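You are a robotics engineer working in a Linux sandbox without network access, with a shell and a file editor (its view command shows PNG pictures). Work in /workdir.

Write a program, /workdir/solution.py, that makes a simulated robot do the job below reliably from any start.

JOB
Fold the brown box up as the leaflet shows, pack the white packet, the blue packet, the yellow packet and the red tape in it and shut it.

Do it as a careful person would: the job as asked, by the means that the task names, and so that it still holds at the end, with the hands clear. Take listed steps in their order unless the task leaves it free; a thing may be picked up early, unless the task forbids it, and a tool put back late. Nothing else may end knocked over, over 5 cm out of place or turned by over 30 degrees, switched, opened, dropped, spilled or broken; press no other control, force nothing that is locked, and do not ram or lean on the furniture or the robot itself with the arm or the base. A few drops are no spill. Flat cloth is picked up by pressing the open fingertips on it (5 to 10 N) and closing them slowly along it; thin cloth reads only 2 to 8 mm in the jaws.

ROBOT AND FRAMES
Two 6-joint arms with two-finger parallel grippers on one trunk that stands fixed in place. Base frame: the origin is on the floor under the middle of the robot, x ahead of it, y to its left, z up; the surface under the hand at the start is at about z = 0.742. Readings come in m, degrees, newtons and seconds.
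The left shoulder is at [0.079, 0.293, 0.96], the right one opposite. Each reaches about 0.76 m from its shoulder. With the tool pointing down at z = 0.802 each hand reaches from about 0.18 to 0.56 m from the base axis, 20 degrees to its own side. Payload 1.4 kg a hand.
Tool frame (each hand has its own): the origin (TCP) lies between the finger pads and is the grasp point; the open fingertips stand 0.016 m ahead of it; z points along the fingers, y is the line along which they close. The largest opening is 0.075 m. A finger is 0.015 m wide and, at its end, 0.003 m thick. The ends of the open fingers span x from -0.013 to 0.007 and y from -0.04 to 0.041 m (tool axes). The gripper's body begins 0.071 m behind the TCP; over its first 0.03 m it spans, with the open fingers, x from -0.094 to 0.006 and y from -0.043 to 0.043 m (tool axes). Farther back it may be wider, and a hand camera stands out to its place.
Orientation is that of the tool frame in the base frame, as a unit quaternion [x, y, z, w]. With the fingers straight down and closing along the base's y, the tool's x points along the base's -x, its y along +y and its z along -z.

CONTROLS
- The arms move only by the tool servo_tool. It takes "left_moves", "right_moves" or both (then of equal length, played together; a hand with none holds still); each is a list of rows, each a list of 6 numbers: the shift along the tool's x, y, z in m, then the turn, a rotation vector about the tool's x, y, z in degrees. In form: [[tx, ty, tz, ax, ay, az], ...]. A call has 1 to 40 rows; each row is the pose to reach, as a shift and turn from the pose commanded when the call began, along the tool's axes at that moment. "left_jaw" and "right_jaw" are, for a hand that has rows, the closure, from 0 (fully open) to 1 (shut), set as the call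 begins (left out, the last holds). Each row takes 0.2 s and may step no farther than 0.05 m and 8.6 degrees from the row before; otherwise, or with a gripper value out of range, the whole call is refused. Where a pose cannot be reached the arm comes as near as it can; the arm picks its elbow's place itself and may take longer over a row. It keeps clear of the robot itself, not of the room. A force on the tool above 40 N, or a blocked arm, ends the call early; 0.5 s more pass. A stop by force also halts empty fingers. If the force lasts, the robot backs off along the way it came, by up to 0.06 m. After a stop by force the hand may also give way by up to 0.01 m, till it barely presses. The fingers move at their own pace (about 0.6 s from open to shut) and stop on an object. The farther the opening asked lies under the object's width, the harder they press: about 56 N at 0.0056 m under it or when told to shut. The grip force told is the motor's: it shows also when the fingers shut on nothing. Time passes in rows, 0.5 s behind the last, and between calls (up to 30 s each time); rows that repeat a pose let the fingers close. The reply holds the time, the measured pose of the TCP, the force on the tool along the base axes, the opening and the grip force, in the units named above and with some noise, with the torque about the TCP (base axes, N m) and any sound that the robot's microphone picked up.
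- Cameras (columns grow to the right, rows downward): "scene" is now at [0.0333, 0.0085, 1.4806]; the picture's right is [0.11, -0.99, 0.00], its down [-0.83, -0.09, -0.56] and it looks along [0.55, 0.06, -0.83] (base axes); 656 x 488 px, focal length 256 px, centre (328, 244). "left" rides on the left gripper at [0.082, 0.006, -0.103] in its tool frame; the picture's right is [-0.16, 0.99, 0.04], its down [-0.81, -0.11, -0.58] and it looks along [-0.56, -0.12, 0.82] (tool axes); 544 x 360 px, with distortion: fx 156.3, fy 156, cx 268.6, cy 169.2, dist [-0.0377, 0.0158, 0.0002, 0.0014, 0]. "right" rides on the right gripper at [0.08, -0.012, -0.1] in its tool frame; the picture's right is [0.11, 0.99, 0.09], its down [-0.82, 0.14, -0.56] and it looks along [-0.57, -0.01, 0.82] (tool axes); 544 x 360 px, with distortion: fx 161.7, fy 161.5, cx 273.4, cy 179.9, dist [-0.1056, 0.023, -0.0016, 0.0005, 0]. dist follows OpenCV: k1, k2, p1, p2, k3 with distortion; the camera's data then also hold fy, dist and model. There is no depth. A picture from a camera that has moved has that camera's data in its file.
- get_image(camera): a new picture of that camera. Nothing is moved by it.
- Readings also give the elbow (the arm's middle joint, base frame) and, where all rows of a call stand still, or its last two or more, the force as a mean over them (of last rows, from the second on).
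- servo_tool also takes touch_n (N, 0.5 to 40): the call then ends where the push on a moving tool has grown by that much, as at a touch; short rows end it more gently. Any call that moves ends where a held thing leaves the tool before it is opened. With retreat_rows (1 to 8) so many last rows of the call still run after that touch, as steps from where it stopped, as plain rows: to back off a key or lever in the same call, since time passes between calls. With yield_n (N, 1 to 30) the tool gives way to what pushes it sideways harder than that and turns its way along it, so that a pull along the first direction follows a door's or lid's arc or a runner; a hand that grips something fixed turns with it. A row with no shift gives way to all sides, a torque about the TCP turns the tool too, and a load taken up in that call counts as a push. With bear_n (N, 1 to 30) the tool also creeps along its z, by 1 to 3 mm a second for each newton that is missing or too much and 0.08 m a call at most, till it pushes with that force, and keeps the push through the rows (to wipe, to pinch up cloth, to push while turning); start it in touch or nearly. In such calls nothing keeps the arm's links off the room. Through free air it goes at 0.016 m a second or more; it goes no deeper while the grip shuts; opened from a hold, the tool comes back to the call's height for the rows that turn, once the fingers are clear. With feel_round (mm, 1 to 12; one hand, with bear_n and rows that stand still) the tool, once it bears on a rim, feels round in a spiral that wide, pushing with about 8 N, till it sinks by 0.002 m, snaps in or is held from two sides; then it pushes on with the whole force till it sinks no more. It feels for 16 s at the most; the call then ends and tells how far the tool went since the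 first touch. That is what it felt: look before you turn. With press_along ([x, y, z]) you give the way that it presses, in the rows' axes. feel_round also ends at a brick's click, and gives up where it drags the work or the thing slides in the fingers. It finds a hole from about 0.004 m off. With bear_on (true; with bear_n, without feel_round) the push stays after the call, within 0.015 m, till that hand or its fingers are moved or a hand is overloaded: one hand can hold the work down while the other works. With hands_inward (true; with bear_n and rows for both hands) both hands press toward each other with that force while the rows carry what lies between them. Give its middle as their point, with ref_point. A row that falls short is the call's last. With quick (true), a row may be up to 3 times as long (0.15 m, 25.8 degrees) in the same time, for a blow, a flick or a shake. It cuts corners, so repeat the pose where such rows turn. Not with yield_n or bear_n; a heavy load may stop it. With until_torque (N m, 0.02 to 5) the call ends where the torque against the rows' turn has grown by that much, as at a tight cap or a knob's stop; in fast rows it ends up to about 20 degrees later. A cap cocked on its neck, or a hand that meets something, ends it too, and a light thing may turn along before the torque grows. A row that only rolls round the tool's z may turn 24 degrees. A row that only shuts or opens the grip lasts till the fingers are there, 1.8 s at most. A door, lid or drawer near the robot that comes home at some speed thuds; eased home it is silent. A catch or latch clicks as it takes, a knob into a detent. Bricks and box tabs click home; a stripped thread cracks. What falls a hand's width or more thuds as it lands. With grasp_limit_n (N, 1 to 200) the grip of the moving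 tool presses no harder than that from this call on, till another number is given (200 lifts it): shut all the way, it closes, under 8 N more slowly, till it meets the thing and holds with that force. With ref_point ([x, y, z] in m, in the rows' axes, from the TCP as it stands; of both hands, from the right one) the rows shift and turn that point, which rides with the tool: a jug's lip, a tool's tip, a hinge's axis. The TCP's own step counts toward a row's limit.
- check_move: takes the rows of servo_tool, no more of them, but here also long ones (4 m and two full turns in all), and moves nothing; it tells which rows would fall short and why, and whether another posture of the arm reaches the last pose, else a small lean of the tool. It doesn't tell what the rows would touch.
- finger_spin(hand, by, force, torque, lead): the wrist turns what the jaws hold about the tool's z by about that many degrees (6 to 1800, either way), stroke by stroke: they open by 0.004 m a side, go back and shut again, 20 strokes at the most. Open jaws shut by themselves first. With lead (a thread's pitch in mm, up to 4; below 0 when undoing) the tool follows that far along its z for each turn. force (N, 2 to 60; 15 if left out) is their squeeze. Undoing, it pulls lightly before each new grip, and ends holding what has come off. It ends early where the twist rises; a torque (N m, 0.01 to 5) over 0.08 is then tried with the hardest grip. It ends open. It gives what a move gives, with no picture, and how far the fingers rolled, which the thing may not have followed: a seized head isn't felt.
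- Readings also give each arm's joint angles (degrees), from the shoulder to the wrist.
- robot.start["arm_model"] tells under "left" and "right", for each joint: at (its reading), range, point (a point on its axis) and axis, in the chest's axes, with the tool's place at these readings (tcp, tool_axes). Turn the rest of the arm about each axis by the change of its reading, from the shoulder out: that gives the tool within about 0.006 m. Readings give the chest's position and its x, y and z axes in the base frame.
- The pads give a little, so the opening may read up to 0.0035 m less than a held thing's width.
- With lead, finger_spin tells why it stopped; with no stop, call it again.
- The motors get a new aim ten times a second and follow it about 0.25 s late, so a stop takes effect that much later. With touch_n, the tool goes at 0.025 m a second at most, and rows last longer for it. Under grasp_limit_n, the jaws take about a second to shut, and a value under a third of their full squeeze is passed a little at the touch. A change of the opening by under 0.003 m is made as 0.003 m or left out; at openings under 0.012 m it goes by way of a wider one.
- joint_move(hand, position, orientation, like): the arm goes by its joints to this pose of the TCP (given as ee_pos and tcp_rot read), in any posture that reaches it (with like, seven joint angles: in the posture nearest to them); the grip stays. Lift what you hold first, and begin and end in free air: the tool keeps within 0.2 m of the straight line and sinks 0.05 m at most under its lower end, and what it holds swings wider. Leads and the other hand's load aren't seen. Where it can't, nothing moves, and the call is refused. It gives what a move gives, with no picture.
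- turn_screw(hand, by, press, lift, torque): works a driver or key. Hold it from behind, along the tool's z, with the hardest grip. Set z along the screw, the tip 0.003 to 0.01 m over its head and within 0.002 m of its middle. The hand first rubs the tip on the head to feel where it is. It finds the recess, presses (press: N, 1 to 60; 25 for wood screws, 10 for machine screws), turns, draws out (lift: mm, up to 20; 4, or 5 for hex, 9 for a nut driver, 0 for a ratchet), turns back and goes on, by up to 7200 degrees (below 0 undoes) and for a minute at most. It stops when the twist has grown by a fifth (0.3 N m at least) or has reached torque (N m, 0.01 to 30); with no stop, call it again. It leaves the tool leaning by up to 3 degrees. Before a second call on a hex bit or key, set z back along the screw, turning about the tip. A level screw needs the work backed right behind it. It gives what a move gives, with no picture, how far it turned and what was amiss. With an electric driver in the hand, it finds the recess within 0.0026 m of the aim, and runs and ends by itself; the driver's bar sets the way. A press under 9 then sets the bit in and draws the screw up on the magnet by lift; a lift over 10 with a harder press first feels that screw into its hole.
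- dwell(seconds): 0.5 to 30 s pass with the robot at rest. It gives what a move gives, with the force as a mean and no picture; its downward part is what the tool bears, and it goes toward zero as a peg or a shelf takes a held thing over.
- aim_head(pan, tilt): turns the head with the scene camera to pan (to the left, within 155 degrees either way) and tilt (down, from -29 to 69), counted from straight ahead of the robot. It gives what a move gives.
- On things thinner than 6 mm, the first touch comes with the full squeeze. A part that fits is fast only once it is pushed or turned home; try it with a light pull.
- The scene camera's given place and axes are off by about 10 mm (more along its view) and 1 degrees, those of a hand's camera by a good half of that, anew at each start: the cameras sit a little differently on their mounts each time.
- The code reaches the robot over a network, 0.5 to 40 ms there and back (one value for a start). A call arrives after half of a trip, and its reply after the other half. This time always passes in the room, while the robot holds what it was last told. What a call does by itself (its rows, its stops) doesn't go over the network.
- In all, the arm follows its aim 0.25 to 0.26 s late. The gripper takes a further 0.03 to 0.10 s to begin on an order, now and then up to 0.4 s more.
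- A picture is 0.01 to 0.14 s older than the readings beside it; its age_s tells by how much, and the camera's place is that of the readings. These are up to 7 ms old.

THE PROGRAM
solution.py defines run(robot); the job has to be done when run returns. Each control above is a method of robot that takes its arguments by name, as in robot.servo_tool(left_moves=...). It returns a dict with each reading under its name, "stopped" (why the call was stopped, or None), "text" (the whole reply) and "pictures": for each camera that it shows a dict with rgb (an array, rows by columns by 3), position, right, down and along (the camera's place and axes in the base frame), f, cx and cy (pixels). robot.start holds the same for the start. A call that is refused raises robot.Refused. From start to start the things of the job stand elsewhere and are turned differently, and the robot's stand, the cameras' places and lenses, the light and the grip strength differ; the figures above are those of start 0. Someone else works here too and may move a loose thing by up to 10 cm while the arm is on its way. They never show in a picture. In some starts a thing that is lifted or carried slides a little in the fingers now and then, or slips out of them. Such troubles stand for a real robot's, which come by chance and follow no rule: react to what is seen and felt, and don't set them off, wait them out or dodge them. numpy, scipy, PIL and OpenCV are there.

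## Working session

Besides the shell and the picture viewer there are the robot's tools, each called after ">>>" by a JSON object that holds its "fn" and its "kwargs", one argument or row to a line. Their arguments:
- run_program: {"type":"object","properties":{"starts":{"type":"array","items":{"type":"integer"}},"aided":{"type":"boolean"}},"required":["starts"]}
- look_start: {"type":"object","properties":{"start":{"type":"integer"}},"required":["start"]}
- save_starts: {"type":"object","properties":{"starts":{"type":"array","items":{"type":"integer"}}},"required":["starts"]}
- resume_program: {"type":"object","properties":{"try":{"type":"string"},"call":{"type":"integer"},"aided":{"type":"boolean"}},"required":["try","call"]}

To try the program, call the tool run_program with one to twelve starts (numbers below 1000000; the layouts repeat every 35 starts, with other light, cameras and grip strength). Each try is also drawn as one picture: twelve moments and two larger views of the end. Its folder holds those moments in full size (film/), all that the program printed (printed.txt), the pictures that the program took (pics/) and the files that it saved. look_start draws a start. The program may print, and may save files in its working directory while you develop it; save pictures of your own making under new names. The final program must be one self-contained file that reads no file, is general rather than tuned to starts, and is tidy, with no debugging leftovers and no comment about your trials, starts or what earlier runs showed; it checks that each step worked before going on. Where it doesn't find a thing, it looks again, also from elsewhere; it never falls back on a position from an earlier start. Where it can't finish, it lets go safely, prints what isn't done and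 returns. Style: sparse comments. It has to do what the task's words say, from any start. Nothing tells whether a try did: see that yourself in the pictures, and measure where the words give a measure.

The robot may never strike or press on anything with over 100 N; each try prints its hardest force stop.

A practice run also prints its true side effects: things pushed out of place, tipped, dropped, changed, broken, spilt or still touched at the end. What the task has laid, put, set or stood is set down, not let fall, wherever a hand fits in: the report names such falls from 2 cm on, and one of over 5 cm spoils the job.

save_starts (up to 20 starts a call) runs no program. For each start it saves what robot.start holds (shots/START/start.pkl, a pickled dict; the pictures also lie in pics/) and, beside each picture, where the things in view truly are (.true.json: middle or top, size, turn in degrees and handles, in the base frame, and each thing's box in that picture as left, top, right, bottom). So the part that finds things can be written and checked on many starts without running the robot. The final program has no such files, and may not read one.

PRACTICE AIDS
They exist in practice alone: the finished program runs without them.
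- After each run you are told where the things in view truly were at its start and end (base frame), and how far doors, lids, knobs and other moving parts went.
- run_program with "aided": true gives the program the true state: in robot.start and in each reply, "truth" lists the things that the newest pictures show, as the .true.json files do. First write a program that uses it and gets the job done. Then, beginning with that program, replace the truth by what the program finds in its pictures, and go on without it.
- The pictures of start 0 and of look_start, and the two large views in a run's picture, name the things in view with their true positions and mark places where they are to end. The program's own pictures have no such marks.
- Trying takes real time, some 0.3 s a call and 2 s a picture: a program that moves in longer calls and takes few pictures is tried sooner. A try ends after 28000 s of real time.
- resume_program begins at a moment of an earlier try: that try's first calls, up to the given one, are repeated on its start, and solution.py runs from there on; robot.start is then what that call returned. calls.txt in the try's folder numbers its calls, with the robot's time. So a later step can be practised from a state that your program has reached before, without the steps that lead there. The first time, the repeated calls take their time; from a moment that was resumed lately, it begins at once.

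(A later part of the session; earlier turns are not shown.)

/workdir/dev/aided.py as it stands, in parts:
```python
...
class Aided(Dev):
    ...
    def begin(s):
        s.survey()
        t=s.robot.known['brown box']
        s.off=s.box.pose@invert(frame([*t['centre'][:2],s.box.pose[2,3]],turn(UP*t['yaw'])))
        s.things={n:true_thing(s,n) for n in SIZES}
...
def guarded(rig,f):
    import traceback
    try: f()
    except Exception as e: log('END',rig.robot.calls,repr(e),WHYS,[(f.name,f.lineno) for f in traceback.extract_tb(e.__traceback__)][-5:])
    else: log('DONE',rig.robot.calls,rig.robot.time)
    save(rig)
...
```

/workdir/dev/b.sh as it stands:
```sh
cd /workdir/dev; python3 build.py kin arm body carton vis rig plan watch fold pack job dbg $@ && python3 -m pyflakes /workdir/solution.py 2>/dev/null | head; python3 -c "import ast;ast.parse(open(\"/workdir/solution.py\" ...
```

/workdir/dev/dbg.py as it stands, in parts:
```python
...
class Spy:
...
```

```bash
cd /workdir/dev && cat > x2.py <<'E'
from aided import *
def run(robot):
    rig=Aided(Spy(robot)); rig.begin(); rig.stop=None; rig.quiet=('tilt','press','close','start','squeeze','stand','pinched','dragged','under','break')
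    guarded(rig,rig.work)
E
bash b.sh aided x2; cat brief.py; cat vis.py kin.py body.py
```

```text
import sys,glob,re
# one line per run of moves
for d in sorted(glob.glob(f'/workdir/runs/{sys.argv[1]}*')):
    out=[];last=None
    for l in open(d+'/log.txt'):
        l=l.rstrip()
        m=re.match(r'(\d+) ([a-z_]+) ?([a-z ]*)',l)
        if m:
            key=m.group(2)+' '+m.group(3).strip()
            if key!=last: out.append(f'| {m.group(1)} '+(m.group(2) if m.group(2) not in('stroke','fold_ear') else '')+(' '+m.group(3)[:1] if m.group(2) in('carry','slide') else ''))
            last=key
        elif ' watch:' in l: out.append(','.join(w for w in l.split('|')[1].split() if not re.match(r'box|[BRWY]=',w)) or '.')
        elif 'click' in l or 'thud' in l: out.append(re.search('heard: ([a-z, ]*)',l).group(1).upper())
        elif 'SETBACK' in l or 'lacks' in l or 'ERR' in l: out.append('<'+l.strip()[:60]+'>')
        elif l.startswith(('END','DONE')): out.append(l[:230])
    t=' '.join(out)
    if len(sys.argv)>2 and sys.argv[2] in t: t=t[t.index(sys.argv[2])-5:]
    print(d.split('/')[-1],t)
from carton import *

# ---------------------------------------------------------------- pictures


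class View:
    """A picture with its camera."""

    def __init__(self, picture):
        self.rgb = np.asarray(picture["rgb"], np.float32)
        self.focal = np.array([picture["f"], picture.get("fy", picture["f"])])
        self.centre = np.array([picture["cx"], picture["cy"]]) - 0.5
        self.dist = np.array(picture.get("dist", np.zeros(5)), float)
        u, _, v = np.linalg.svd(np.stack([picture["right"], picture["down"], picture["along"]], 1))
        self.given = self.pose = frame(picture["position"], u @ v)
        self.arm = self.angles = None
        self.hidden = np.zeros(self.rgb.shape[:2], np.uint8)

    def placed(self, head, play=0):
        """The camera's true pose."""
        arm = self.arm
        if arm is None:
            return self.given @ head
        return arm.base(self.angles) @ arm.forward(self.angles + arm.offsets + play) @ arm.bracket @ arm.mount

    def hide(self, body):
        """Masks a convex body, given in the camera's frame."""
        ahead = body[np.hypot(body[:, 0], body[:, 1]) < 3 * body[:, 2]]
        if len(ahead) > 2:
            hull = cv2.convexHull(self.pixels(ahead).astype(np.int32))
            cv2.fillConvexPoly(self.hidden, hull, 1)
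            cv2.polylines(self.hidden, [hull], True, 1, 14 if self.arm else 5)

    def pixels(self, local):
        depth = np.maximum(local[..., 2], 1e-3)
        if not self.dist.any():
            return np.float32(self.centre) + np.float32(self.focal) * local[..., :2] / depth[..., None]
        x, y = local[..., 0] / depth, local[..., 1] / depth
        k1, k2, p1, p2, k3 = self.dist
        r = np.minimum(x * x + y * y, 9)
        scale = 1 + r * (k1 + r * (k2 + r * k3))
        return self.centre + self.focal * np.stack([x * scale + 2 * p1 * x * y + p2 * (r + 2 * x * x),
                                                    y * scale + 2 * p2 * x * y + p1 * (r + 2 * y * y)], -1)

    def project(self, points):
        return self.pixels(apply(invert(self.pose), points))

    def shows(self, local, border=4):
        pixels = self.pixels(local)
        framed = np.all((pixels > border) & (pixels < np.array(self.rgb.shape[1::-1]) - border), -1)
        return framed & (local[..., 2] > 0.02) & (np.hypot(local[..., 0], local[..., 1]) < 2 * local[..., 2])


def sample(image, pixels):
    pixels = np.asarray(pixels, np.float32)
    if pixels.ndim == 2:
        return sample(image, pixels[None])[0]
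    return cv2.remap(image, pixels[..., 0], pixels[..., 1], cv2.INTER_LINEAR, borderMode=cv2.BORDER_REPLICATE)


OUTLINE = mirrored([
    [32, -205], [34, -208], [66, -208], [68, -205], [86.3, -205], [88.7, -154.5], [130, -154.5], [141, -133],
    [141, -93], [142.5, -93], [142.5, 93], [141, 93], [141, 131], [130, 151], [88, 152], [100, 157], [112, 168],
    [122, 182], [131, 200], [131, 307], [88, 323], [83.5, 330], [71, 373]])
LEAFLET = mirrored([[210, 0], [210, 307]])
STAND = frame(axes=turn(-90 * UP) @ turn(59.7 * EX))
TABLE = np.array([[0, -408], [545, -408], [545, 408], [0, 408]], float)


def seek(view, feature, outline, pose, spans, inset=np.eye(4)):
    """The pose within spans (mm, mm, degrees) at which a feature best falls off across an outline, and how well it does."""
    points, ways = rim(outline, 14)
    feature = np.where(view.hidden, np.nan, cv2.GaussianBlur(feature, (0, 0), 0.7)).astype(np.float32)

    def scan(pose, spans, step):
        margin = np.cross(UP, ways) * max(step, 4)
        pairs = apply(inset, np.vstack([points + margin, points - margin]) * MM)
        shifts = corners(*(np.arange(-span, span + 1, step) for span in spans[:2]), [0]) * MM
        seen, found = invert(view.pose) @ pose, []
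        for yaw in np.arange(-spans[2], spans[2] + 0.01, step / 3):
            spin = about(pairs.mean(0), UP, yaw)
            local = np.float32(shifts @ seen[:3, :3].T)[:, None] + np.float32(apply(seen @ spin, pairs))
            scores = np.nan_to_num(np.tanh(np.subtract(*np.hsplit(sample(feature, view.pixels(local)), 2)))).mean(1)
            found.append((pose @ frame(shifts[scores.argmax()]) @ spin, scores.max()))
        return sorted(found, key=lambda entry: -entry[1])

    closer = [scan(rough, (20, 20, 4), 4)[0] for rough, _ in scan(pose, spans, min(9, spans[0] / 10))[:10]]
    return scan(max(closer, key=lambda entry: entry[1])[0], (6, 6, 1.5), 1.5)[0]


def trace_blank(view, box, reaches):
    """Fits the flat blank's outline. Gives its pose in the camera's frame with the covariance, or None."""
    pose = invert(view.pose) @ box
    inner = apply(pose, [[x, y, 0] for x in np.linspace(-0.06, 0.06, 9) for y in np.linspace(-0.15, 0.3, 30)])
    if view.shows(inner).sum() < 20:
        return None
    colours = sample(view.rgb, view.pixels(inner[view.shows(inner)]))
    card = np.median(colours[colours.sum(1) >= 0.6 * np.percentile(colours.sum(1), 85)], 0)
    warmth = (view.rgb[..., 0] - view.rgb[..., 2]) / max(card[0] - card[2], 20)
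    points, ways = rim(OUTLINE)
    points = (points + 1.5 * UP) * MM
    for reach in reaches:
        local = apply(pose, points)
        pixels = view.pixels(local)
        along = unit(view.pixels(apply(pose, points + ways * MM)) - pixels)
        normals = along[:, ::-1] * [-1, 1]
        steps = np.arange(-reach - 2, reach + 2.1, 0.5)
        lines = pixels[:, None] + steps[:, None] * normals[:, None]
        profile = sum(sample(warmth, lines + k * along[:, None]) for k in (-1, 0, 1)) / 3
        fall = -2 * ndimage.gaussian_filter1d(profile, 1.5, axis=1, order=1)
        peak, row = fall[:, 4:-4].argmax(1) + 4, np.arange(len(points))
        before, top, after = fall[row, peak - 1], fall[row, peak], fall[row, peak + 1]
        shift = steps[peak] + 0.25 * np.clip((before - after) / (before - 2 * top + after - 1e-9), -2, 2)
        found = pixels + shift[:, None] * normals
        good = view.shows(local) & (top > 0.1) & (top >= before) & (top >= after) & (sample(view.hidden, found) == 0)
        if good.sum() < 60:
            return None
        trace = points[good], found[good], normals[good]
        fit = least_squares(lambda x: np.r_[misfit(view, nudge(x) @ pose, trace), x[:3] * reach * 0.03],
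                            np.zeros(6), loss="cauchy", f_scale=max(reach / 6, 0.4))
        pose = nudge(fit.x) @ pose
    close = np.abs(misfit(view, pose, trace)) < 0.7
    if close.sum() < max(60, 0.6 * (view.shows(local) & (sample(view.hidden, pixels) == 0)).sum()):
        return None
    slopes = np.stack([misfit(view, nudge(0.1 * e) @ pose, trace) - misfit(view, pose, trace) for e in np.eye(6)], 1)
    return pose, np.linalg.inv(100 * slopes[close].T @ slopes[close])


def misfit(view, pose, trace):
    points, found, normals = trace
    return ((view.pixels(apply(pose, points)) - found) * normals).sum(1)


def six(pose):
    return np.r_[pose[:3, 3] / MM, turn_vector(pose[:3, :3])]


PLAY = np.array([0.12, 0.06, 0.06, 0.15, 0.15, 0.2])


def calibrate(arms, box, traced):
    """Fits the arms' errors, the cameras' mounts and the blank's pose to the traced views."""
    arm_spread = [0.6, 0.6, 0.5, 3, 2, 4, 3, 4, 9, 0.4, 0.3, 0.3, 20, 20, 10, 0.3, 0.6, 0.05]
    spread = np.array(2 * arm_spread + [8, 8, 18, 1, 1, 1] + [40, 40, 15, 5])

    weights = []
    for view, (_, doubt) in traced:
        still = view.placed(np.eye(4))
        moves = np.array([six(invert(view.placed(np.eye(4), play)) @ still) for play in np.diag(PLAY)])
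        weights.append(np.linalg.cholesky(np.linalg.inv(doubt + moves.T @ moves)).T)

    def misses(x):
        x = x * spread
        for arm, part in zip(arms, (x[:18], x[18:36])):
            foot = frame(arm.points[0] - 0.03 * UP)
            arm.offsets, arm.mount, arm.shift = part[:6], nudge(part[6:12]), part[12:15] * MM
            arm.foot = foot @ frame(axes=turn(part[15:] - 0.65 * EY)) @ invert(foot)
        head, place = nudge(x[36:42]), box @ nudge([*x[42:45], 0, 0, x[45]])
        return head, place, np.array([weight @ six(invert(view.placed(head)) @ place @ invert(seen))
                                      for weight, (view, (seen, _)) in zip(weights, traced)])

    def residuals(x):
        seen, homes = misses(x)[2].ravel(), [frame([0.35, arm.points[0][1], 0.85], DOWN) for arm in arms]
        return np.concatenate([seen, x] + [(arm.to_true(home) - home)[:3, 3] / 0.006 for arm, home in zip(arms, homes)])

    x = least_squares(residuals, np.zeros(len(spread)), loss="soft_l1", f_scale=3).x
    return *misses(x), x * spread
import heapq
from functools import lru_cache
from itertools import islice, product
from types import SimpleNamespace

import cv2
import numpy as np
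from scipy import ndimage
from scipy.optimize import least_squares
from scipy.spatial import ConvexHull
from scipy.spatial.distance import cdist
from scipy.spatial.transform import Rotation

MM = 0.001
EX, EY, UP = np.eye(3)


WHYS = {}  #D
def log(*a):  #D
    with open('log.txt', 'a') as f: print(*a, file=f)  #D
class Failed(Exception):
    pass


class NoWay(Failed):
    pass


class Setback(Failed):
    pass


# ---------------------------------------------------------------- geometry


def unit(v):
    v = np.asarray(v, float)
    return v / np.maximum(np.linalg.norm(v, axis=-1, keepdims=True), 1e-12)


def sind(degrees):
    return np.sin(np.radians(degrees))


def cosd(degrees):
    return np.cos(np.radians(degrees))


def turn(vector):
    """Rotation matrix of a rotation vector in degrees."""
    return cv2.Rodrigues(np.radians(np.asarray(vector, float)))[0]


def turn_vector(matrix):
    return Rotation.from_matrix(matrix).as_rotvec(degrees=True)


def frame(position=(0, 0, 0), axes=np.eye(3)):
    pose = np.eye(4)
    pose[:3, :3], pose[:3, 3] = axes, position
    return pose


def invert(pose):
    return frame(-pose[:3, :3].T @ pose[:3, 3], pose[:3, :3].T)


def apply(pose, points):
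    return np.asarray(points, float) @ pose[:3, :3].T + pose[:3, 3]


def about(point, axis, degrees):
    """The motion that turns about a line."""
    axes = turn(np.asarray(axis, float) * degrees)
    return frame(point - axes @ point, axes)


def nudge(six):
    """A small motion, from three shifts in mm and three turns in degrees."""
    return frame(np.asarray(six[:3]) * MM, turn(six[3:6]))


def blend(a, b, share):
    spin = turn_vector(a[:3, :3].T @ b[:3, :3])
    return frame(a[:3, 3] + share * (b[:3, 3] - a[:3, 3]), a[:3, :3] @ turn(share * spin))


def gap(a, b):
    """Distance (m) and angle (degrees) between two poses."""
    cosine = (np.trace(a[:3, :3].T @ b[:3, :3]) - 1) / 2
    return np.linalg.norm(a[:3, 3] - b[:3, 3]), np.degrees(np.arccos(np.clip(cosine, -1, 1)))
from arm import *

# ---------------------------------------------------------------- the robot's shape


def corners(xs, ys, zs):
    return np.array([[x, y, z] for x in xs for y in ys for z in zs], float)


FINGER = np.vstack([corners((-7.5, 7.5), (0, 3), [0]), corners((-60, 7.5), (0, 22), [-72])]) * MM
PALM = corners((-94, 7), (-48, 48), (-87, -112)) * MM
KNUCKLE = np.vstack([corners((-44, 7.5), (0, 17), [-48]), corners((-90, 7.5), (0, 26), (-70, -87))]) * MM
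CAMERA = np.vstack([corners((66, 100), (-20, 20), (-104, -140)), corners([0], (-12, 12), (-125, -150))]) * MM
TRUNK = np.array([[[-0.1, -0.43, 0.79], [0.152, 0.43, 0.862]]] +
                 [[[-0.02, y - 0.06, 0.86], [0.125, y + 0.06, 0.99]] for y in (-0.293, 0.293)])


class Solid:
    def __init__(self, points):
        self.points, self.planes = points, np.unique(ConvexHull(points).equations.round(6), axis=0)

    def distance(self, points):
        return np.min((points @ self.planes[:, :3].T + self.planes[:, 3]).max(1), initial=1)


JAW_PARTS, HAND_PARTS = [Solid(FINGER), Solid(KNUCKLE)], [Solid(PALM), Solid(CAMERA)]


class Shape:
    """An arm in one posture: its hand as convex solids, the rest as a chain of balls."""

    RADII = np.r_[[0.042] * 7, [0.04] * 7, [0.036] * 6]

    def __init__(self, arm, angles, opening, base=np.eye(4)):
        links = base @ np.array(arm.links(angles))
        self.pose, self.opening = links[5] @ arm.tool, opening
        shoulder, elbow, fore = (apply(links[j], arm.points[j]) for j in (1, 2, 3))
        wrist, palm = apply(links[3], arm.wrist), apply(self.pose, [-0.044, 0, -0.135])
        self.balls = np.vstack([np.linspace(shoulder, elbow, 7),
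                                np.linspace(apply(links[2], arm.points[2] + [0.03, 0, 0.055]), fore, 7),
                                np.linspace(wrist, palm, 3), apply(links[3], arm.wrist + [[0, 0, 0.035], [0.035, 0, 0], [0.03, 0, 0.04]])])
        jaw = np.vstack([FINGER, KNUCKLE]) + EY * opening / 2
        self.corners = apply(self.pose, np.vstack([jaw[:4], jaw[:4] * [1, -1, 1], jaw[4:], jaw[4:] * [1, -1, 1], PALM, CAMERA]))

    def bodies(self):
        """Convex bodies that cover the arm."""
        cube = corners((-1, 1), (-1, 1), (-1, 1)) * 0.034
        jaws = [(part + EY * self.opening / 2) * [1, sign, 1] for part in (FINGER, KNUCKLE) for sign in (1, -1)]
        return [apply(self.pose, part) for part in (*jaws, PALM, CAMERA)] + \
            [np.vstack([self.balls[a] + cube, self.balls[b] + cube]) for a, b in ((0, 6), (6, 7), (7, 13), (13, 19), (18, 19), (17, 16))]

    def distance(self, points, fingers=True):
        local = apply(invert(self.pose), points)
        local = local[np.linalg.norm(local - [0, 0, -0.08], axis=1) < 0.18]
        folded = np.c_[local[:, 0], np.abs(local[:, 1]) - self.opening / 2, local[:, 2]]
        folded = folded[fingers | (folded[:, 1] > MM)]
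        return min(*(part.distance(local) for part in HAND_PARTS), *(part.distance(folded) for part in JAW_PARTS[not fingers:]),
                   np.min(cdist(points, self.balls) - self.RADII, initial=1))

    def from_trunk(self):
        points = np.vstack([self.corners, self.balls[10:]])[:, None]
        away = np.linalg.norm(points - np.clip(points, TRUNK[:, 0], TRUNK[:, 1]), axis=2).min(1)
        return np.min(away - np.r_[np.zeros(len(self.corners)), self.RADII[10:]])

    def from_arm(self, other):
        return min(self.distance(other.corners), other.distance(self.corners),
                   self.distance(other.balls) - 0.04, other.distance(self.balls) - 0.04)
```

>>> {"fn": "run_program", "kwargs": {
  "starts": [3,39,88,94,8,13],
  "aided": true
}}

```text
start 3: the program ran to its end; ended at 1371 s after 769 calls; force stops 1, the hardest at 40 N; side effects: none; picture: runs/090_start3/film.png
truly, at the start (base frame, m): brown box middle [0.469, -0.127, 0.742], turned -176.0 degrees; white packet middle [0.376, 0.218, 0.751], turned -180.0 degrees; brown box inside top [0.469, -0.128, 0.743], turned -176.0 degrees; blue packet middle [0.542, 0.135, 0.751], turned 23.0 degrees; yellow packet middle [0.396, 0.14, 0.75], turned -135.0 degrees; red tape middle [0.661, 0.154, 0.75], turned 43.0 degrees; polishing case middle [0.212, 0.519, 0.777], turned -85.0 degrees; brown box right side middle [0.352, -0.136, 0.742], turned to 0.0 degrees (shut 90.0, open 0.0); brown box right front ear middle [0.343, -0.014, 0.742], turned to -0.0 degrees (shut 90.0, open 0.0); white polish bar middle [0.388, 0.516, 0.752], turned -83.0 degrees; brown polish bar middle [0.403, 0.465, 0.752], turned -88.0 degrees; brown box right back ear middle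 [0.361, -0.257, 0.742], turned to 0.0 degrees (shut 90.0, open 0.0); oil bottle middle [0.438, 0.39, 0.778], turned -39.0 degrees; green polish bar middle [0.415, 0.577, 0.752], turned -74.0 degrees; large buffing wheel middle [0.244, 0.276, 0.747], turned -90.0 degrees; small buffing wheel middle [0.36, 0.302, 0.747], turned -87.0 degrees
truly, at the end (base frame, m): brown box middle [0.429, -0.155, 0.742], turned 178.0 degrees; white packet middle [0.376, 0.218, 0.751], turned -180.0 degrees; brown box inside top [0.429, -0.156, 0.743], turned 178.0 degrees; blue packet middle [0.542, 0.135, 0.751], turned 23.0 degrees; yellow packet middle [0.396, 0.14, 0.75], turned -135.0 degrees; red tape middle [0.661, 0.154, 0.75], turned 43.0 degrees; brown box right side middle [0.331, -0.151, 0.767], turned to 74.3 degrees (shut 90.0, open 0.0); brown box right back ear middle [0.355, -0.244, 0.774], turned to 92.3 degrees (shut 90.0, open 0.0); brown box inner wall middle [0.434, -0.046, 0.81], turned to 16.7 degrees (shut 90.0, open 0.0); brown box right front ear middle [0.363, -0.058, 0.774], turned to 88.6 degrees (shut 90.0, open 0.0); brown box wall top middle [0.434, -0.03, 0.787], turned to 56.4 degrees (shut 90.0, open 0.0); brown box left back ear middle [0.494, -0.252, 0.772], turned to 86.4 degrees (shut 90.0, open 0.0); brown box left side middle [0.526, -0.159, 0.767], turned to 79.1 degrees (shut 90.0, open 0.0); brown box front wall middle [0.434, -0.043, 0.763], turned to 54.2 degrees (shut 90.0, open 0.0); brown box back wall middle [0.424, -0.277, 0.742], turned to -0.0 degrees (shut 90.0, open 0.0); brown box left front ear middle [0.501, -0.064, 0.772], turned to 89.1 degrees (shut 90.0, open 0.0)
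truly, parts that move: brown box right side turns from 90 (shut) to 0 (open) degrees: 0 at the start, 0 to 125.4 on the way, 74.3 at the end; brown box right front ear turns from 90 (shut) to 0 (open) degrees: -0 at the start, -0 to 150.3 on the way, 88.6 at the end; brown box right back ear turns from 90 (shut) to 0 (open) degrees: 0 at the start, 0 to 156.9 on the way, 92.3 at the end; brown box front wall turns from 90 (shut) to 0 (open) degrees: -0 at the start, -0.1 to 95 on the way, 54.2 at the end; brown box wall top turns from 90 (shut) to 0 (open) degrees: -0 at the start, -0 to 102.7 on the way, 56.4 at the end; brown box back wall turns from 90 (shut) to 0 (open) degrees: -0 at the start, -0.7 to 0.4 on the way, -0 at the end; brown box inner wall turns from 90 (shut) to 0 (open) degrees: 0 at the start, 0 to 38.2 on the way, 16.7 at the end; brown box right lid wing turns from 90 (shut) to 0 (open) degrees: 0 at the start, 0 to 0.1 on the way, 0.1 at the end

start 39: the program ran to its end; ended at 1561 s after 858 calls; force stops 0; side effects: none; picture: runs/090_start39/film.png
truly, at the start (base frame, m): brown box middle [0.393, -0.143, 0.75], turned 168.0 degrees; white packet middle [0.421, 0.098, 0.76], turned -165.0 degrees; brown box inside top [0.392, -0.144, 0.752], turned 168.0 degrees; blue packet middle [0.313, 0.122, 0.759], turned 141.0 degrees; yellow packet middle [0.442, 0.166, 0.759], turned -8.0 degrees; red tape middle [0.593, 0.143, 0.758], turned 104.0 degrees; brown box right side middle [0.278, -0.118, 0.75], turned to 0.0 degrees (shut 90.0, open 0.0); brown box right front ear middle [0.304, 0.002, 0.75], turned to -0.0 degrees (shut 90.0, open 0.0); large buffing wheel middle [0.254, 0.286, 0.756], turned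 -91.0 degrees; small buffing wheel middle [0.328, 0.301, 0.756], turned -99.0 degrees; knurled nut middle [0.405, 0.284, 0.756], turned 139.0 degrees; brown box right back ear middle [0.253, -0.237, 0.75], turned to 0.0 degrees (shut 90.0, open 0.0); brown box front wall middle [0.418, -0.023, 0.75], turned to -0.0 degrees (shut 90.0, open 0.0); brown box inner wall middle [0.43, 0.033, 0.75], turned to 0.0 degrees (shut 90.0, open 0.0); oil bottle middle [0.404, 0.349, 0.787], turned -82.0 degrees; medium buffing wheel middle [0.152, 0.288, 0.756], turned -84.0 degrees
truly, at the end (base frame, m): brown box middle [0.423, -0.17, 0.75], turned -179.0 degrees; white packet middle [0.421, 0.098, 0.76], turned -165.0 degrees; brown box inside top [0.423, -0.172, 0.752], turned -179.0 degrees; blue packet middle [0.313, 0.122, 0.759], turned 141.0 degrees; yellow packet middle [0.442, 0.166, 0.759], turned -8.0 degrees; red tape middle [0.593, 0.143, 0.758], turned 104.0 degrees; brown box left back ear middle [0.493, -0.263, 0.781], turned to 89.5 degrees (shut 90.0, open 0.0); brown box right back ear middle [0.353, -0.262, 0.783], turned to 94.0 degrees (shut 90.0, open 0.0); brown box back wall middle [0.425, -0.292, 0.75], turned to -0.0 degrees (shut 90.0, open 0.0); brown box left side middle [0.52, -0.169, 0.775], turned to 78.1 degrees (shut 90.0, open 0.0); brown box right side middle [0.324, -0.171, 0.775], turned to 73.3 degrees (shut 90.0, open 0.0); brown box inner wall middle [0.422, -0.057, 0.819], turned to 14.9 degrees (shut 90.0, open 0.0); brown box left front ear middle [0.49, -0.076, 0.781], turned to 89.2 degrees (shut 90.0, open 0.0); brown box right front ear middle [0.351, -0.077, 0.783], turned to 89.2 degrees (shut 90.0, open 0.0); brown box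 front wall middle [0.422, -0.058, 0.77], turned to 52.2 degrees (shut 90.0, open 0.0); brown box wall top middle [0.422, -0.043, 0.794], turned to 53.3 degrees (shut 90.0, open 0.0)
truly, parts that move: brown box right side turns from 90 (shut) to 0 (open) degrees: 0 at the start, 0 to 124.7 on the way, 73.3 at the end; brown box right front ear turns from 90 (shut) to 0 (open) degrees: -0 at the start, -0 to 151.1 on the way, 89.2 at the end; brown box right back ear turns from 90 (shut) to 0 (open) degrees: 0 at the start, 0 to 159.6 on the way, 94 at the end; brown box front wall turns from 90 (shut) to 0 (open) degrees: -0 at the start, -0.1 to 98.2 on the way, 52.2 at the end; brown box inner wall turns from 90 (shut) to 0 (open) degrees: 0 at the start, -0.4 to 36 on the way, 14.9 at the end; brown box wall top turns from 90 (shut) to 0 (open) degrees: -0 at the start, -0.1 to 94.2 on the way, 53.3 at the end; brown box back wall turns from 90 (shut) to 0 (open) degrees: -0 at the start, -0.7 to 0.2 on the way, -0 at the end; brown box right lid wing turns from 90 (shut) to 0 (open) degrees: 0 at the start, 0 to 0.1 on the way, 0.1 at the end

start 88: the program ran to its end; ended at 1324 s after 757 calls; force stops 1, the hardest at 40 N; side effects: none; picture: runs/090_start88/film.png
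truly, at the start (base frame, m): brown box middle [0.468, -0.077, 0.744], turned 167.0 degrees; white packet middle [0.606, 0.258, 0.754], turned -155.0 degrees; brown box inside top [0.467, -0.079, 0.746], turned 167.0 degrees; blue packet middle [0.535, 0.242, 0.753], turned -81.0 degrees; yellow packet middle [0.387, 0.157, 0.753], turned -120.0 degrees; red tape middle [0.392, 0.252, 0.752], turned 152.0 degrees; brown box right side middle [0.353, -0.052, 0.744], turned to 0.0 degrees (shut 90.0, open 0.0); brown box right front ear middle [0.38, 0.067, 0.744], turned to -0.0 degrees (shut 90.0, open 0.0); brown box right back ear middle [0.327, -0.171, 0.744], turned to 0.0 degrees (shut 90.0, open 0.0); large buffing wheel middle [0.296, 0.362, 0.75], turned -66.0 degrees; medium buffing wheel middle [0.197, 0.373, 0.75], turned -64.0 degrees; small buffing wheel middle [0.406, 0.37, 0.75], turned -92.0 degrees; brown box front wall middle [0.494, 0.042, 0.744], turned to -0.0 degrees (shut 90.0, open 0.0); brown box wall top middle [0.5, 0.07, 0.744], turned to -0.0 degrees (shut 90.0, open 0.0); brown box back wall middle [0.441, -0.197, 0.744], turned to -0.0 degrees (shut 90.0, open 0.0); brown box inner wall middle [0.507, 0.098, 0.744], turned to -0.0 degrees (shut 90.0, open 0.0)
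truly, at the end (base frame, m): brown box middle [0.442, -0.1, 0.744], turned 169.0 degrees; white packet middle [0.606, 0.258, 0.754], turned -155.0 degrees; brown box inside top [0.441, -0.101, 0.746], turned 169.0 degrees; blue packet middle [0.535, 0.242, 0.753], turned -81.0 degrees; yellow packet middle [0.387, 0.157, 0.753], turned -120.0 degrees; red tape middle [0.392, 0.252, 0.752], turned 152.0 degrees; brown box right back ear middle [0.355, -0.178, 0.776], turned to 87.8 degrees (shut 90.0, open 0.0); brown box right side middle [0.346, -0.08, 0.769], turned to 76.7 degrees (shut 90.0, open 0.0); brown box inner wall middle [0.463, 0.005, 0.811], turned to 22.7 degrees (shut 90.0, open 0.0); brown box left back ear middle [0.489, -0.205, 0.774], turned to 88.5 degrees (shut 90.0, open 0.0); brown box right front ear middle [0.392, 0.004, 0.776], turned to 92.5 degrees (shut 90.0, open 0.0); brown box back wall middle [0.417, -0.219, 0.744], turned to -0.0 degrees (shut 90.0, open 0.0); brown box left side middle [0.536, -0.119, 0.77], turned to 80.3 degrees (shut 90.0, open 0.0); brown box wall top middle [0.466, 0.023, 0.789], turned to 55.2 degrees (shut 90.0, open 0.0); brown box front wall middle [0.464, 0.01, 0.765], turned to 54.7 degrees (shut 90.0, open 0.0); brown box left front ear middle [0.526, -0.021, 0.774], turned to 88.5 degrees (shut 90.0, open 0.0)
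truly, parts that move: brown box right side turns from 90 (shut) to 0 (open) degrees: 0 at the start, 0 to 130.1 on the way, 76.7 at the end; brown box right front ear turns from 90 (shut) to 0 (open) degrees: -0 at the start, -0 to 156.3 on the way, 92.5 at the end; brown box right back ear turns from 90 (shut) to 0 (open) degrees: 0 at the start, 0 to 149.9 on the way, 87.8 at the end; brown box front wall turns from 90 (shut) to 0 (open) degrees: -0 at the start, -0.1 to 95.7 on the way, 54.7 at the end; brown box wall top turns from 90 (shut) to 0 (open) degrees: -0 at the start, -0.7 to 94.5 on the way, 55.2 at the end; brown box back wall turns from 90 (shut) to 0 (open) degrees: -0 at the start, -0.6 to 0.2 on the way, -0 at the end; brown box inner wall turns from 90 (shut) to 0 (open) degrees: -0 at the start, -0 to 45.7 on the way, 22.7 at the end; brown box right lid wing turns from 90 (shut) to 0 (open) degrees: 0 at the start, 0 to 0 on the way, -0 at the end

start 94: the program ran to its end; ended at 1340 s after 740 calls; force stops 0; side effects: none; picture: runs/090_start94/film.png
truly, at the start (base frame, m): brown box middle [0.419, -0.126, 0.746], turned 179.0 degrees; white packet middle [0.44, 0.168, 0.756], turned 125.0 degrees; brown box inside top [0.419, -0.128, 0.748], turned 179.0 degrees; blue packet middle [0.275, 0.188, 0.755], turned 6.0 degrees; yellow packet middle [0.469, 0.25, 0.755], turned 62.0 degrees; red tape middle [0.628, 0.15, 0.754], turned -126.0 degrees; knurled nut middle [0.343, 0.303, 0.752], turned 78.0 degrees; small buffing wheel middle [0.287, 0.347, 0.752], turned -100.0 degrees; brown box right front ear middle [0.304, -0.001, 0.746], turned to -0.0 degrees (shut 90.0, open 0.0); large buffing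 wheel middle [0.212, 0.338, 0.752], turned -70.0 degrees; brown box right side middle [0.302, -0.124, 0.746], turned to 0.0 degrees (shut 90.0, open 0.0); oil bottle middle [0.414, 0.395, 0.783], turned -102.0 degrees; brown box front wall middle [0.421, -0.004, 0.746], turned to -0.0 degrees (shut 90.0, open 0.0); brown box wall top middle [0.422, 0.025, 0.746], turned to -0.0 degrees (shut 90.0, open 0.0); brown box inner wall middle [0.423, 0.053, 0.746], turned to 0.0 degrees (shut 90.0, open 0.0); brown polish bar middle [0.376, 0.464, 0.757], turned -75.0 degrees
truly, at the end (base frame, m): brown box middle [0.427, -0.113, 0.746], turned 179.0 degrees; white packet middle [0.44, 0.168, 0.756], turned 125.0 degrees; brown box inside top [0.427, -0.115, 0.748], turned 179.0 degrees; blue packet middle [0.275, 0.188, 0.755], turned 6.0 degrees; yellow packet middle [0.469, 0.25, 0.755], turned 62.0 degrees; red tape middle [0.628, 0.15, 0.754], turned -126.0 degrees; brown box right back ear middle [0.356, -0.205, 0.778], turned to 90.4 degrees (shut 90.0, open 0.0); brown box back wall middle [0.426, -0.235, 0.746], turned to -0.0 degrees (shut 90.0, open 0.0); brown box left back ear middle [0.494, -0.207, 0.776], turned to 89.8 degrees (shut 90.0, open 0.0); brown box right side middle [0.329, -0.112, 0.771], turned to 75.5 degrees (shut 90.0, open 0.0); brown box left side middle [0.523, -0.114, 0.771], turned to 79.8 degrees (shut 90.0, open 0.0); brown box lid middle [0.425, -0.352, 0.746], turned to 0.0 degrees (shut 90.0, open 0.0); brown box inner wall middle [0.429, -0.008, 0.812], turned to 22.3 degrees (shut 90.0, open 0.0); brown box right front ear middle [0.359, -0.019, 0.778], turned to 90.1 degrees (shut 90.0, open 0.0); brown box right lid wing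 middle [0.318, -0.355, 0.746], turned to 0.1 degrees (shut 90.0, open 0.0); brown box left front ear middle [0.496, -0.021, 0.776], turned to 90.0 degrees (shut 90.0, open 0.0)
truly, parts that move: brown box right front ear turns from 90 (shut) to 0 (open) degrees: -0 at the start, -0 to 152.4 on the way, 90.1 at the end; brown box right side turns from 90 (shut) to 0 (open) degrees: 0 at the start, 0 to 127.4 on the way, 75.5 at the end; brown box front wall turns from 90 (shut) to 0 (open) degrees: -0 at the start, -0.1 to 96.6 on the way, 66 at the end; brown box wall top turns from 90 (shut) to 0 (open) degrees: -0 at the start, -0 to 97.1 on the way, 63.1 at the end; brown box inner wall turns from 90 (shut) to 0 (open) degrees: 0 at the start, -0.1 to 44.7 on the way, 22.3 at the end; brown box right back ear turns from 90 (shut) to 0 (open) degrees: 0 at the start, 0 to 154 on the way, 90.4 at the end; brown box right lid wing turns from 90 (shut) to 0 (open) degrees: 0 at the start, 0 to 0.1 on the way, 0.1 at the end; brown box lid flap turns from 90 (shut) to 0 (open) degrees: 0 at the start, 0 to 0 on the way, 0 at the end

start 8: the program ran to its end; ended at 1393 s after 790 calls; force stops 0; side effects: none; picture: runs/090_start8/film.png
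truly, at the start (base frame, m): brown box middle [0.487, -0.079, 0.742], turned 177.0 degrees; white packet middle [0.372, 0.233, 0.751], turned -66.0 degrees; brown box inside top [0.487, -0.081, 0.743], turned 177.0 degrees; blue packet middle [0.368, 0.155, 0.751], turned -19.0 degrees; yellow packet middle [0.555, 0.274, 0.75], turned 45.0 degrees; red tape middle [0.577, 0.193, 0.75], turned -51.0 degrees; brown box right side middle [0.37, -0.072, 0.742], turned to 0.0 degrees (shut 90.0, open 0.0); brown box right front ear middle [0.378, 0.05, 0.742], turned to -0.0 degrees (shut 90.0, open 0.0); brown box right back ear middle [0.364, -0.194, 0.742], turned to 0.0 degrees (shut 90.0, open 0.0); polishing case middle [0.305, 0.602, 0.777], turned -90.0 degrees; medium buffing wheel middle [0.211, 0.359, 0.747], turned -81.0 degrees; brown box front wall middle [0.495, 0.043, 0.742], turned to -0.0 degrees (shut 90.0, open 0.0); large buffing wheel middle [0.311, 0.354, 0.747], turned -104.0 degrees; brown box wall top middle [0.496, 0.072, 0.742], turned to -0.0 degrees (shut 90.0, open 0.0); brown box back wall middle [0.48, -0.201, 0.742], turned to -0.0 degrees (shut 90.0, open 0.0); brown box inner wall middle [0.498, 0.1, 0.742], turned to 0.0 degrees (shut 90.0, open 0.0)
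truly, at the end (base frame, m): brown box middle [0.42, -0.099, 0.742], turned 179.0 degrees; brown box inside top [0.42, -0.1, 0.743], turned 179.0 degrees; blue packet middle [0.456, 0.211, 0.751], turned 1.0 degrees; red tape middle [0.577, 0.193, 0.75], turned -51.0 degrees; brown box inner wall middle [0.422, 0.012, 0.81], turned to 14.2 degrees (shut 90.0, open 0.0); brown box right front ear middle [0.351, -0.004, 0.775], turned to 88.8 degrees (shut 90.0, open 0.0); brown box wall top middle [0.422, 0.027, 0.787], turned to 55.7 degrees (shut 90.0, open 0.0); brown box right side middle [0.321, -0.097, 0.767], turned to 73.5 degrees (shut 90.0, open 0.0); brown box front wall middle [0.422, 0.013, 0.763], turned to 54.1 degrees (shut 90.0, open 0.0); brown box right back ear middle [0.347, -0.19, 0.774], turned to 91.4 degrees (shut 90.0, open 0.0); brown box left side middle [0.517, -0.1, 0.767], turned to 76.0 degrees (shut 90.0, open 0.0); brown box left back ear middle [0.488, -0.194, 0.774], turned to 88.5 degrees (shut 90.0, open 0.0); brown box back wall middle [0.418, -0.221, 0.742], turned to -0.0 degrees (shut 90.0, open 0.0); brown box lid middle [0.415, -0.338, 0.742], turned to 0.0 degrees (shut 90.0, open 0.0); brown box right lid wing middle [0.308, -0.339, 0.742], turned to 0.1 degrees (shut 90.0, open 0.0); brown box left lid wing middle [0.522, -0.343, 0.742], turned to 0.0 degrees (shut 90.0, open 0.0)
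truly, parts that move: brown box right side turns from 90 (shut) to 0 (open) degrees: 0 at the start, 0 to 125.2 on the way, 73.5 at the end; brown box right front ear turns from 90 (shut) to 0 (open) degrees: -0 at the start, -0 to 150.3 on the way, 88.8 at the end; brown box right back ear turns from 90 (shut) to 0 (open) degrees: 0 at the start, 0 to 155.5 on the way, 91.4 at the end; brown box front wall turns from 90 (shut) to 0 (open) degrees: -0 at the start, -0.1 to 95.3 on the way, 54.1 at the end; brown box wall top turns from 90 (shut) to 0 (open) degrees: -0 at the start, -0 to 95.4 on the way, 55.7 at the end; brown box back wall turns from 90 (shut) to 0 (open) degrees: -0 at the start, -0.6 to 0.3 on the way, -0 at the end; brown box inner wall turns from 90 (shut) to 0 (open) degrees: 0 at the start, 0 to 39.7 on the way, 14.2 at the end; brown box right lid wing turns from 90 (shut) to 0 (open) degrees: 0 at the start, 0 to 0.1 on the way, 0.1 at the end

start 13: the program ran to its end; ended at 1371 s after 759 calls; force stops 0; side effects: none; picture: runs/090_start13/film.png
truly, at the start (base frame, m): brown box middle [0.384, -0.126, 0.743], turned 151.0 degrees; white packet middle [0.514, 0.12, 0.752], turned -22.0 degrees; brown box inside top [0.384, -0.127, 0.744], turned 151.0 degrees; blue packet middle [0.305, 0.274, 0.752], turned 91.0 degrees; yellow packet middle [0.329, 0.147, 0.751], turned 64.0 degrees; red tape middle [0.433, 0.222, 0.751], turned 38.0 degrees; brown box right side middle [0.282, -0.07, 0.743], turned to 0.0 degrees (shut 90.0, open 0.0); brown box right back ear middle [0.223, -0.177, 0.743], turned to 0.0 degrees (shut 90.0, open 0.0); brown box back wall middle [0.326, -0.233, 0.743], turned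 to -0.0 degrees (shut 90.0, open 0.0); small buffing wheel middle [0.399, 0.346, 0.748], turned -96.0 degrees; brown box right front ear middle [0.341, 0.038, 0.743], turned to -0.0 degrees (shut 90.0, open 0.0); brown box front wall middle [0.443, -0.019, 0.743], turned to -0.0 degrees (shut 90.0, open 0.0); brown box left side middle [0.487, -0.182, 0.743], turned to 0.0 degrees (shut 90.0, open 0.0); large buffing wheel middle [0.256, 0.352, 0.748], turned -91.0 degrees; brown box wall top middle [0.457, 0.007, 0.743], turned to -0.0 degrees (shut 90.0, open 0.0); brown box inner wall middle [0.471, 0.032, 0.743], turned to -0.0 degrees (shut 90.0, open 0.0)
truly, at the end (base frame, m): brown box middle [0.394, -0.127, 0.743], turned -174.0 degrees; white packet middle [0.514, 0.12, 0.752], turned -22.0 degrees; brown box inside top [0.394, -0.129, 0.744], turned -174.0 degrees; yellow packet middle [0.329, 0.147, 0.751], turned 64.0 degrees; brown box inner wall middle [0.383, -0.02, 0.809], turned to 19.1 degrees (shut 90.0, open 0.0); brown box wall top middle [0.381, -0.002, 0.787], turned to 57.6 degrees (shut 90.0, open 0.0); brown box right front ear middle [0.314, -0.039, 0.775], turned to 85.2 degrees (shut 90.0, open 0.0); brown box right side middle [0.296, -0.137, 0.768], turned to 74.3 degrees (shut 90.0, open 0.0); brown box front wall middle [0.383, -0.016, 0.764], turned to 53.9 degrees (shut 90.0, open 0.0); brown box left side middle [0.49, -0.117, 0.768], turned to 78.7 degrees (shut 90.0, open 0.0); brown box right back ear middle [0.333, -0.228, 0.775], turned to 87.8 degrees (shut 90.0, open 0.0); brown box left back ear middle [0.472, -0.214, 0.773], turned to 86.8 degrees (shut 90.0, open 0.0); brown box back wall middle [0.406, -0.249,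 0.743], turned to -0.0 degrees (shut 90.0, open 0.0); box leaflet middle [0.681, -0.144, 0.874], turned -91.0 degrees; brown box lid middle [0.418, -0.365, 0.743], turned to 0.0 degrees (shut 90.0, open 0.0); brown box right lid wing middle [0.312, -0.379, 0.743], turned to 0.0 degrees (shut 90.0, open 0.0)
truly, parts that move: brown box right side turns from 90 (shut) to 0 (open) degrees: 0 at the start, 0 to 125.7 on the way, 74.3 at the end; brown box right back ear turns from 90 (shut) to 0 (open) degrees: 0 at the start, 0 to 149.6 on the way, 87.8 at the end; brown box back wall turns from 90 (shut) to 0 (open) degrees: -0 at the start, -0.6 to 0.4 on the way, -0 at the end; brown box right front ear turns from 90 (shut) to 0 (open) degrees: -0 at the start, -0 to 150 on the way, 85.2 at the end; brown box front wall turns from 90 (shut) to 0 (open) degrees: -0 at the start, -0.1 to 94.7 on the way, 53.9 at the end; brown box left side turns from 90 (shut) to 0 (open) degrees: 0 at the start, 0 to 133.4 on the way, 78.7 at the end; brown box wall top turns from 90 (shut) to 0 (open) degrees: -0 at the start, -0.1 to 106 on the way, 57.6 at the end; brown box inner wall turns from 90 (shut) to 0 (open) degrees: -0 at the start, -1.4 to 38.5 on the way, 19.1 at the end
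```

```bash
cd /workdir; python3 dev/brief.py 090
```

```text
090_start13 | 36  Ls=18 Ls=30 Ls=58 Ls=78 | 96  Rs=19 Rs=33 Rs=61 Rs=74 | 168 drag . | 178  LFe=90 | 194 drag Ls=79,Rs=73 | 207  Ls=78,RFe=85,Rs=74 | 225  LBe=87 | 242  RBe=88 | 256  LFe=75,in=8,top=0 in=17,top=1 | 286 raise_front fw=37,in=19,top=1 | 305 crease_top fw=10,in=6,top=57 | 318 roll_front Ls=79,RFe=85,Rs=74,fw=54 LFe=90,Ls=79,RFe=85,Rs=74,fw=54,in=13,top=58 LFe=90,Ls=79,RFe=85,Rs=74,fw=54,in=14,top=58 LFe=90,Ls=79,RFe=85,Rs=74,fw=54,in=16,top=58 LFe=90,Ls=79,RFe=85,Rs=74,fw=54,in=17,top=58 LFe=90,Ls=79,RFe=85,Rs=74,fw=54,in=18,top=58 LFe=90,Ls=79,RFe=85,Rs=74,fw=54,in=18,top=58 LFe=90,Ls=79,RFe=85,Rs=74,fw=54,in=18,top=58 LFe=90,Ls=79,RFe=85,Rs=74,fw=54,in=18,top=58 LFe=89,Ls=79,RFe=85,Rs=74,fw=54,in=19,top=58 LFe=88,Ls=79,RFe=85,Rs=74,fw=54,in=19,top=58 END 759 Failed("the front wall doesn't lock") {'things': 1} [('guarded', 1749), ('work', 1627), ('front', 1603)]
090_start3 | 36  Rs=20 Rs=32 Rs=59 Rs=71 Rs=74 | 115 drag LBe=1 | 125  <SETBACK the right hand was stopped> Ls=17 Ls=29 <SETBACK the right hand was stopped> Ls=35,Rs=73 Ls=64 Ls=79 | 205  LFe=90 | 224 drag Ls=79 | 232  RFe=89 | 244  LBe=87 | 261  RBe=93 | 277  LFe=77,in=9,top=0 in=18,top=1 | 310 raise_front fw=38,in=20,top=1 | 326 crease_top fw=10,in=7,top=56 | 340 roll_front LFe=90,Ls=79,RFe=89,Rs=74,fw=48,in=12,top=56 LFe=90,Ls=79,RFe=89,Rs=74,fw=54,in=12,top=56 Ls=79,RFe=89,Rs=74,fw=54,in=13 <travel lacks -0.1 2 left> LFe=90,Ls=79,RFe=89,Rs=74,fw=54,in=14,top=56 Ls=79,RFe=89,Rs=74,fw=54,in=14 Ls=79,RFe=89,Rs=74,fw=54 LFe=88,Ls=79,RFe=89,Rs=74,fw=54,in=15,top=56 Ls=79,RFe=89,Rs=74,fw=54,in=16 LFe=87,Ls=79,RFe=89,Rs=74,fw=54,in=16,top=56 Ls=79,RFe=89,Rs=74,fw=54,in=16 LFe=89,Ls=79,RFe=89,Rs=74,fw=54,in=17,top=56 END 769 Failed("the front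 wall doesn't lock") {'reach': 1, 'plate': 1} [('guarded', 1749), ('work', 1627), ('front', 1603)]
090_start39 | 38  Rs=19 Rs=30 Rs=56 Rs=73 | 105  Ls=18 Ls=31 Ls=60 Ls=78 | 169  LFe=89 | 188 drag . | 196  RFe=89 | 214  LBe=90 | 230  RBe=94 | 244  . top=0 LFe=89,top=0 LFe=89 LFe=89,top=0 in=14,top=1 in=15,top=1 LFe=89,in=16,top=0 in=18,top=1 | 386 raise_front fw=40,in=19,top=1 | 408 crease_top fw=11,in=6,top=54 | 422 roll_front LFe=89,Ls=78,RFe=89,Rs=73,fw=56,in=10,top=55 LFe=89,Ls=78,RFe=89,Rs=73,fw=56,in=10,top=55 LFe=89,Ls=78,RFe=89,Rs=73,fw=56,in=12,top=55 Ls=78,RFe=89,Rs=73,fw=56,in=12 <travel lacks -0.1 2 left> Ls=78,RFe=89,Rs=73,fw=56,in=13 Ls=78,RFe=89,Rs=73,fw=56,in=14 <travel lacks -0.1 2 left> Ls=78,RFe=89,Rs=73,fw=55 <travel lacks -0.0 2 left> Ls=78,RFe=89,Rs=73,fw=56,in=15 Ls=78,RFe=89,Rs=73,fw=54,in=15 LFe=89,Ls=78,RFe=89,Rs=73,fw=56,top=55 LFe=89,Ls=78,RFe=89,Rs=73,fw=52,top=53 END 858 Failed("the front wall doesn't lock") {} [('guarded', 1749), ('work', 1627), ('front', 1603)]
090_start8 | 38  Rs=20 Rs=29 Rs=30 Rs=60 Rs=73 | 125 drag . | 134  <SETBACK the right hand was stopped> Ls=15 Ls=31 Ls=61 Ls=76 | 201 carry b . . | 217 drag Ls=75 | 226  LFe=90 | 241  RFe=89 | 258  LBe=89 | 274  RBe=92 | 293  RFe=89,Rs=71,in=9,top=0 LFe=90,RFe=89,Rs=73,in=19,top=0 | 323 raise_front fw=38,in=20,top=1 | 342 crease_top RBe=91,bw=0,fw=10,in=9,top=55 | 356 roll_front LFe=90,Ls=76,RFe=89,Rs=74,fw=54,in=14,top=56 LFe=90,Ls=76,RFe=89,Rs=74,fw=54,in=14,top=56 Ls=76,RFe=89,Rs=74,fw=54,in=14 Ls=76,RFe=89,Rs=74,fw=54,in=14 Ls=76,RFe=89,Rs=74,fw=54,in=14 Ls=76,RFe=89,Rs=74,fw=54,in=14 Ls=76,RFe=89,Rs=74,fw=54,in=14 LFe=90,Ls=76,RFe=89,Rs=74,fw=54,in=14,top=56 Ls=76,RFe=89,Rs=74,fw=54,in=14 Ls=76,RFe=89,Rs=74,fw=54,in=14 LFe=90,Ls=76,RFe=89,Rs=74,fw=54,in=14,top=56 END 790 Failed("the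 front wall doesn't lock") {'things': 1} [('guarded', 1749), ('work', 1627), ('front', 1603)]
090_start88 | 37  Rs=20 <SETBACK the right hand was stopped> Rs=30 Rs=60 Rs=76 | 97  <SETBACK the right hand was stopped> Ls=15 Ls=28 Ls=38 Ls=65 LBe=-1,LFe=-1,Ls=80 | 190  LFe=89 | 206  RFe=92 | 222  LBe=89 | 240  RBe=88 | 256  LFe=86,RFe=92,Rs=73 Rs=72,in=20,top=0 | 295 raise_front fw=40,in=22,top=1 | 312 crease_top fw=10,in=11,top=54 | 326 roll_front LFe=89,Ls=80,RFe=92,Rs=77,fw=55,in=16,top=55 LFe=89,Ls=80,RFe=92,Rs=77,fw=55,in=17,top=55 LFe=89,Ls=80,RFe=92,Rs=77,fw=55,in=18,top=55 LFe=89,Ls=80,RFe=92,Rs=77,fw=55,in=18,top=55 LFe=89,Ls=80,RFe=92,Rs=77,fw=55,in=20,top=55 LFe=89,Ls=80,RFe=92,Rs=77,fw=55,in=20,top=55 LFe=89,Ls=80,RFe=92,Rs=77,fw=55,in=20,top=55 LFe=89,Ls=80,RFe=92,Rs=77,fw=55,in=21,top=55 LFe=89,Ls=80,RFe=92,Rs=77,fw=55,in=23,top=55 LFe=89,Ls=80,RFe=92,Rs=77,fw=55,in=23,top=55 LFe=88,Ls=80,RFe=92,Rs=77,fw=55,in=23,top=55 END 757 Failed("the front wall doesn't lock") {'things': 1, 'plate': 1} [('guarded', 1749), ('work', 1627), ('front', 1603)]
090_start94 | 36  Rs=20 Rs=32 Rs=59 Rs=72 Rs=75 | 116  <SETBACK the right hand was stopped> Ls=14 Ls=30 Ls=62 Ls=80 | 178  LFe=90 | 192 drag . | 203  RFe=90 | 220  LBe=90 | 236  RBe=91 | 253  in=12,top=0 in=18,top=0 | 286 raise_front fw=39,in=20,top=1 | 304 crease_top bw=0,fw=10,in=9,top=56 | 320 roll_front LFe=90,Ls=80,RFe=90,Rs=76,fw=55,top=57 LFe=90,Ls=80,RFe=90,Rs=76,fw=55,in=16,top=57 LFe=90,Ls=80,RFe=90,Rs=76,fw=55,in=18,top=57 LFe=90,Ls=80,RFe=90,Rs=76,fw=55,in=19,top=57 LFe=90,Ls=80,RFe=90,Rs=76,fw=55,in=19,top=57 LFe=89,Ls=80,RFe=90,Rs=76,in=20 LFe=90,Ls=80,RFe=90,Rs=76,fw=55,in=21,top=57 LFe=89,Ls=80,RFe=90,Rs=76,fw=55,in=22,top=57 <travel lacks -0.0 2 left> LFe=89,Ls=80,RFe=90,Rs=76,fw=55,in=22,top=57 <travel lacks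 -0.1 2 left> LFe=90,Ls=80,RFe=90,Rs=76,in=22 LFe=90,Ls=80,RFe=90,Rs=76,in=22 END 740 Failed("the front wall doesn't lock") {} [('guarded', 1749), ('work', 1627), ('front', 1603)]
```

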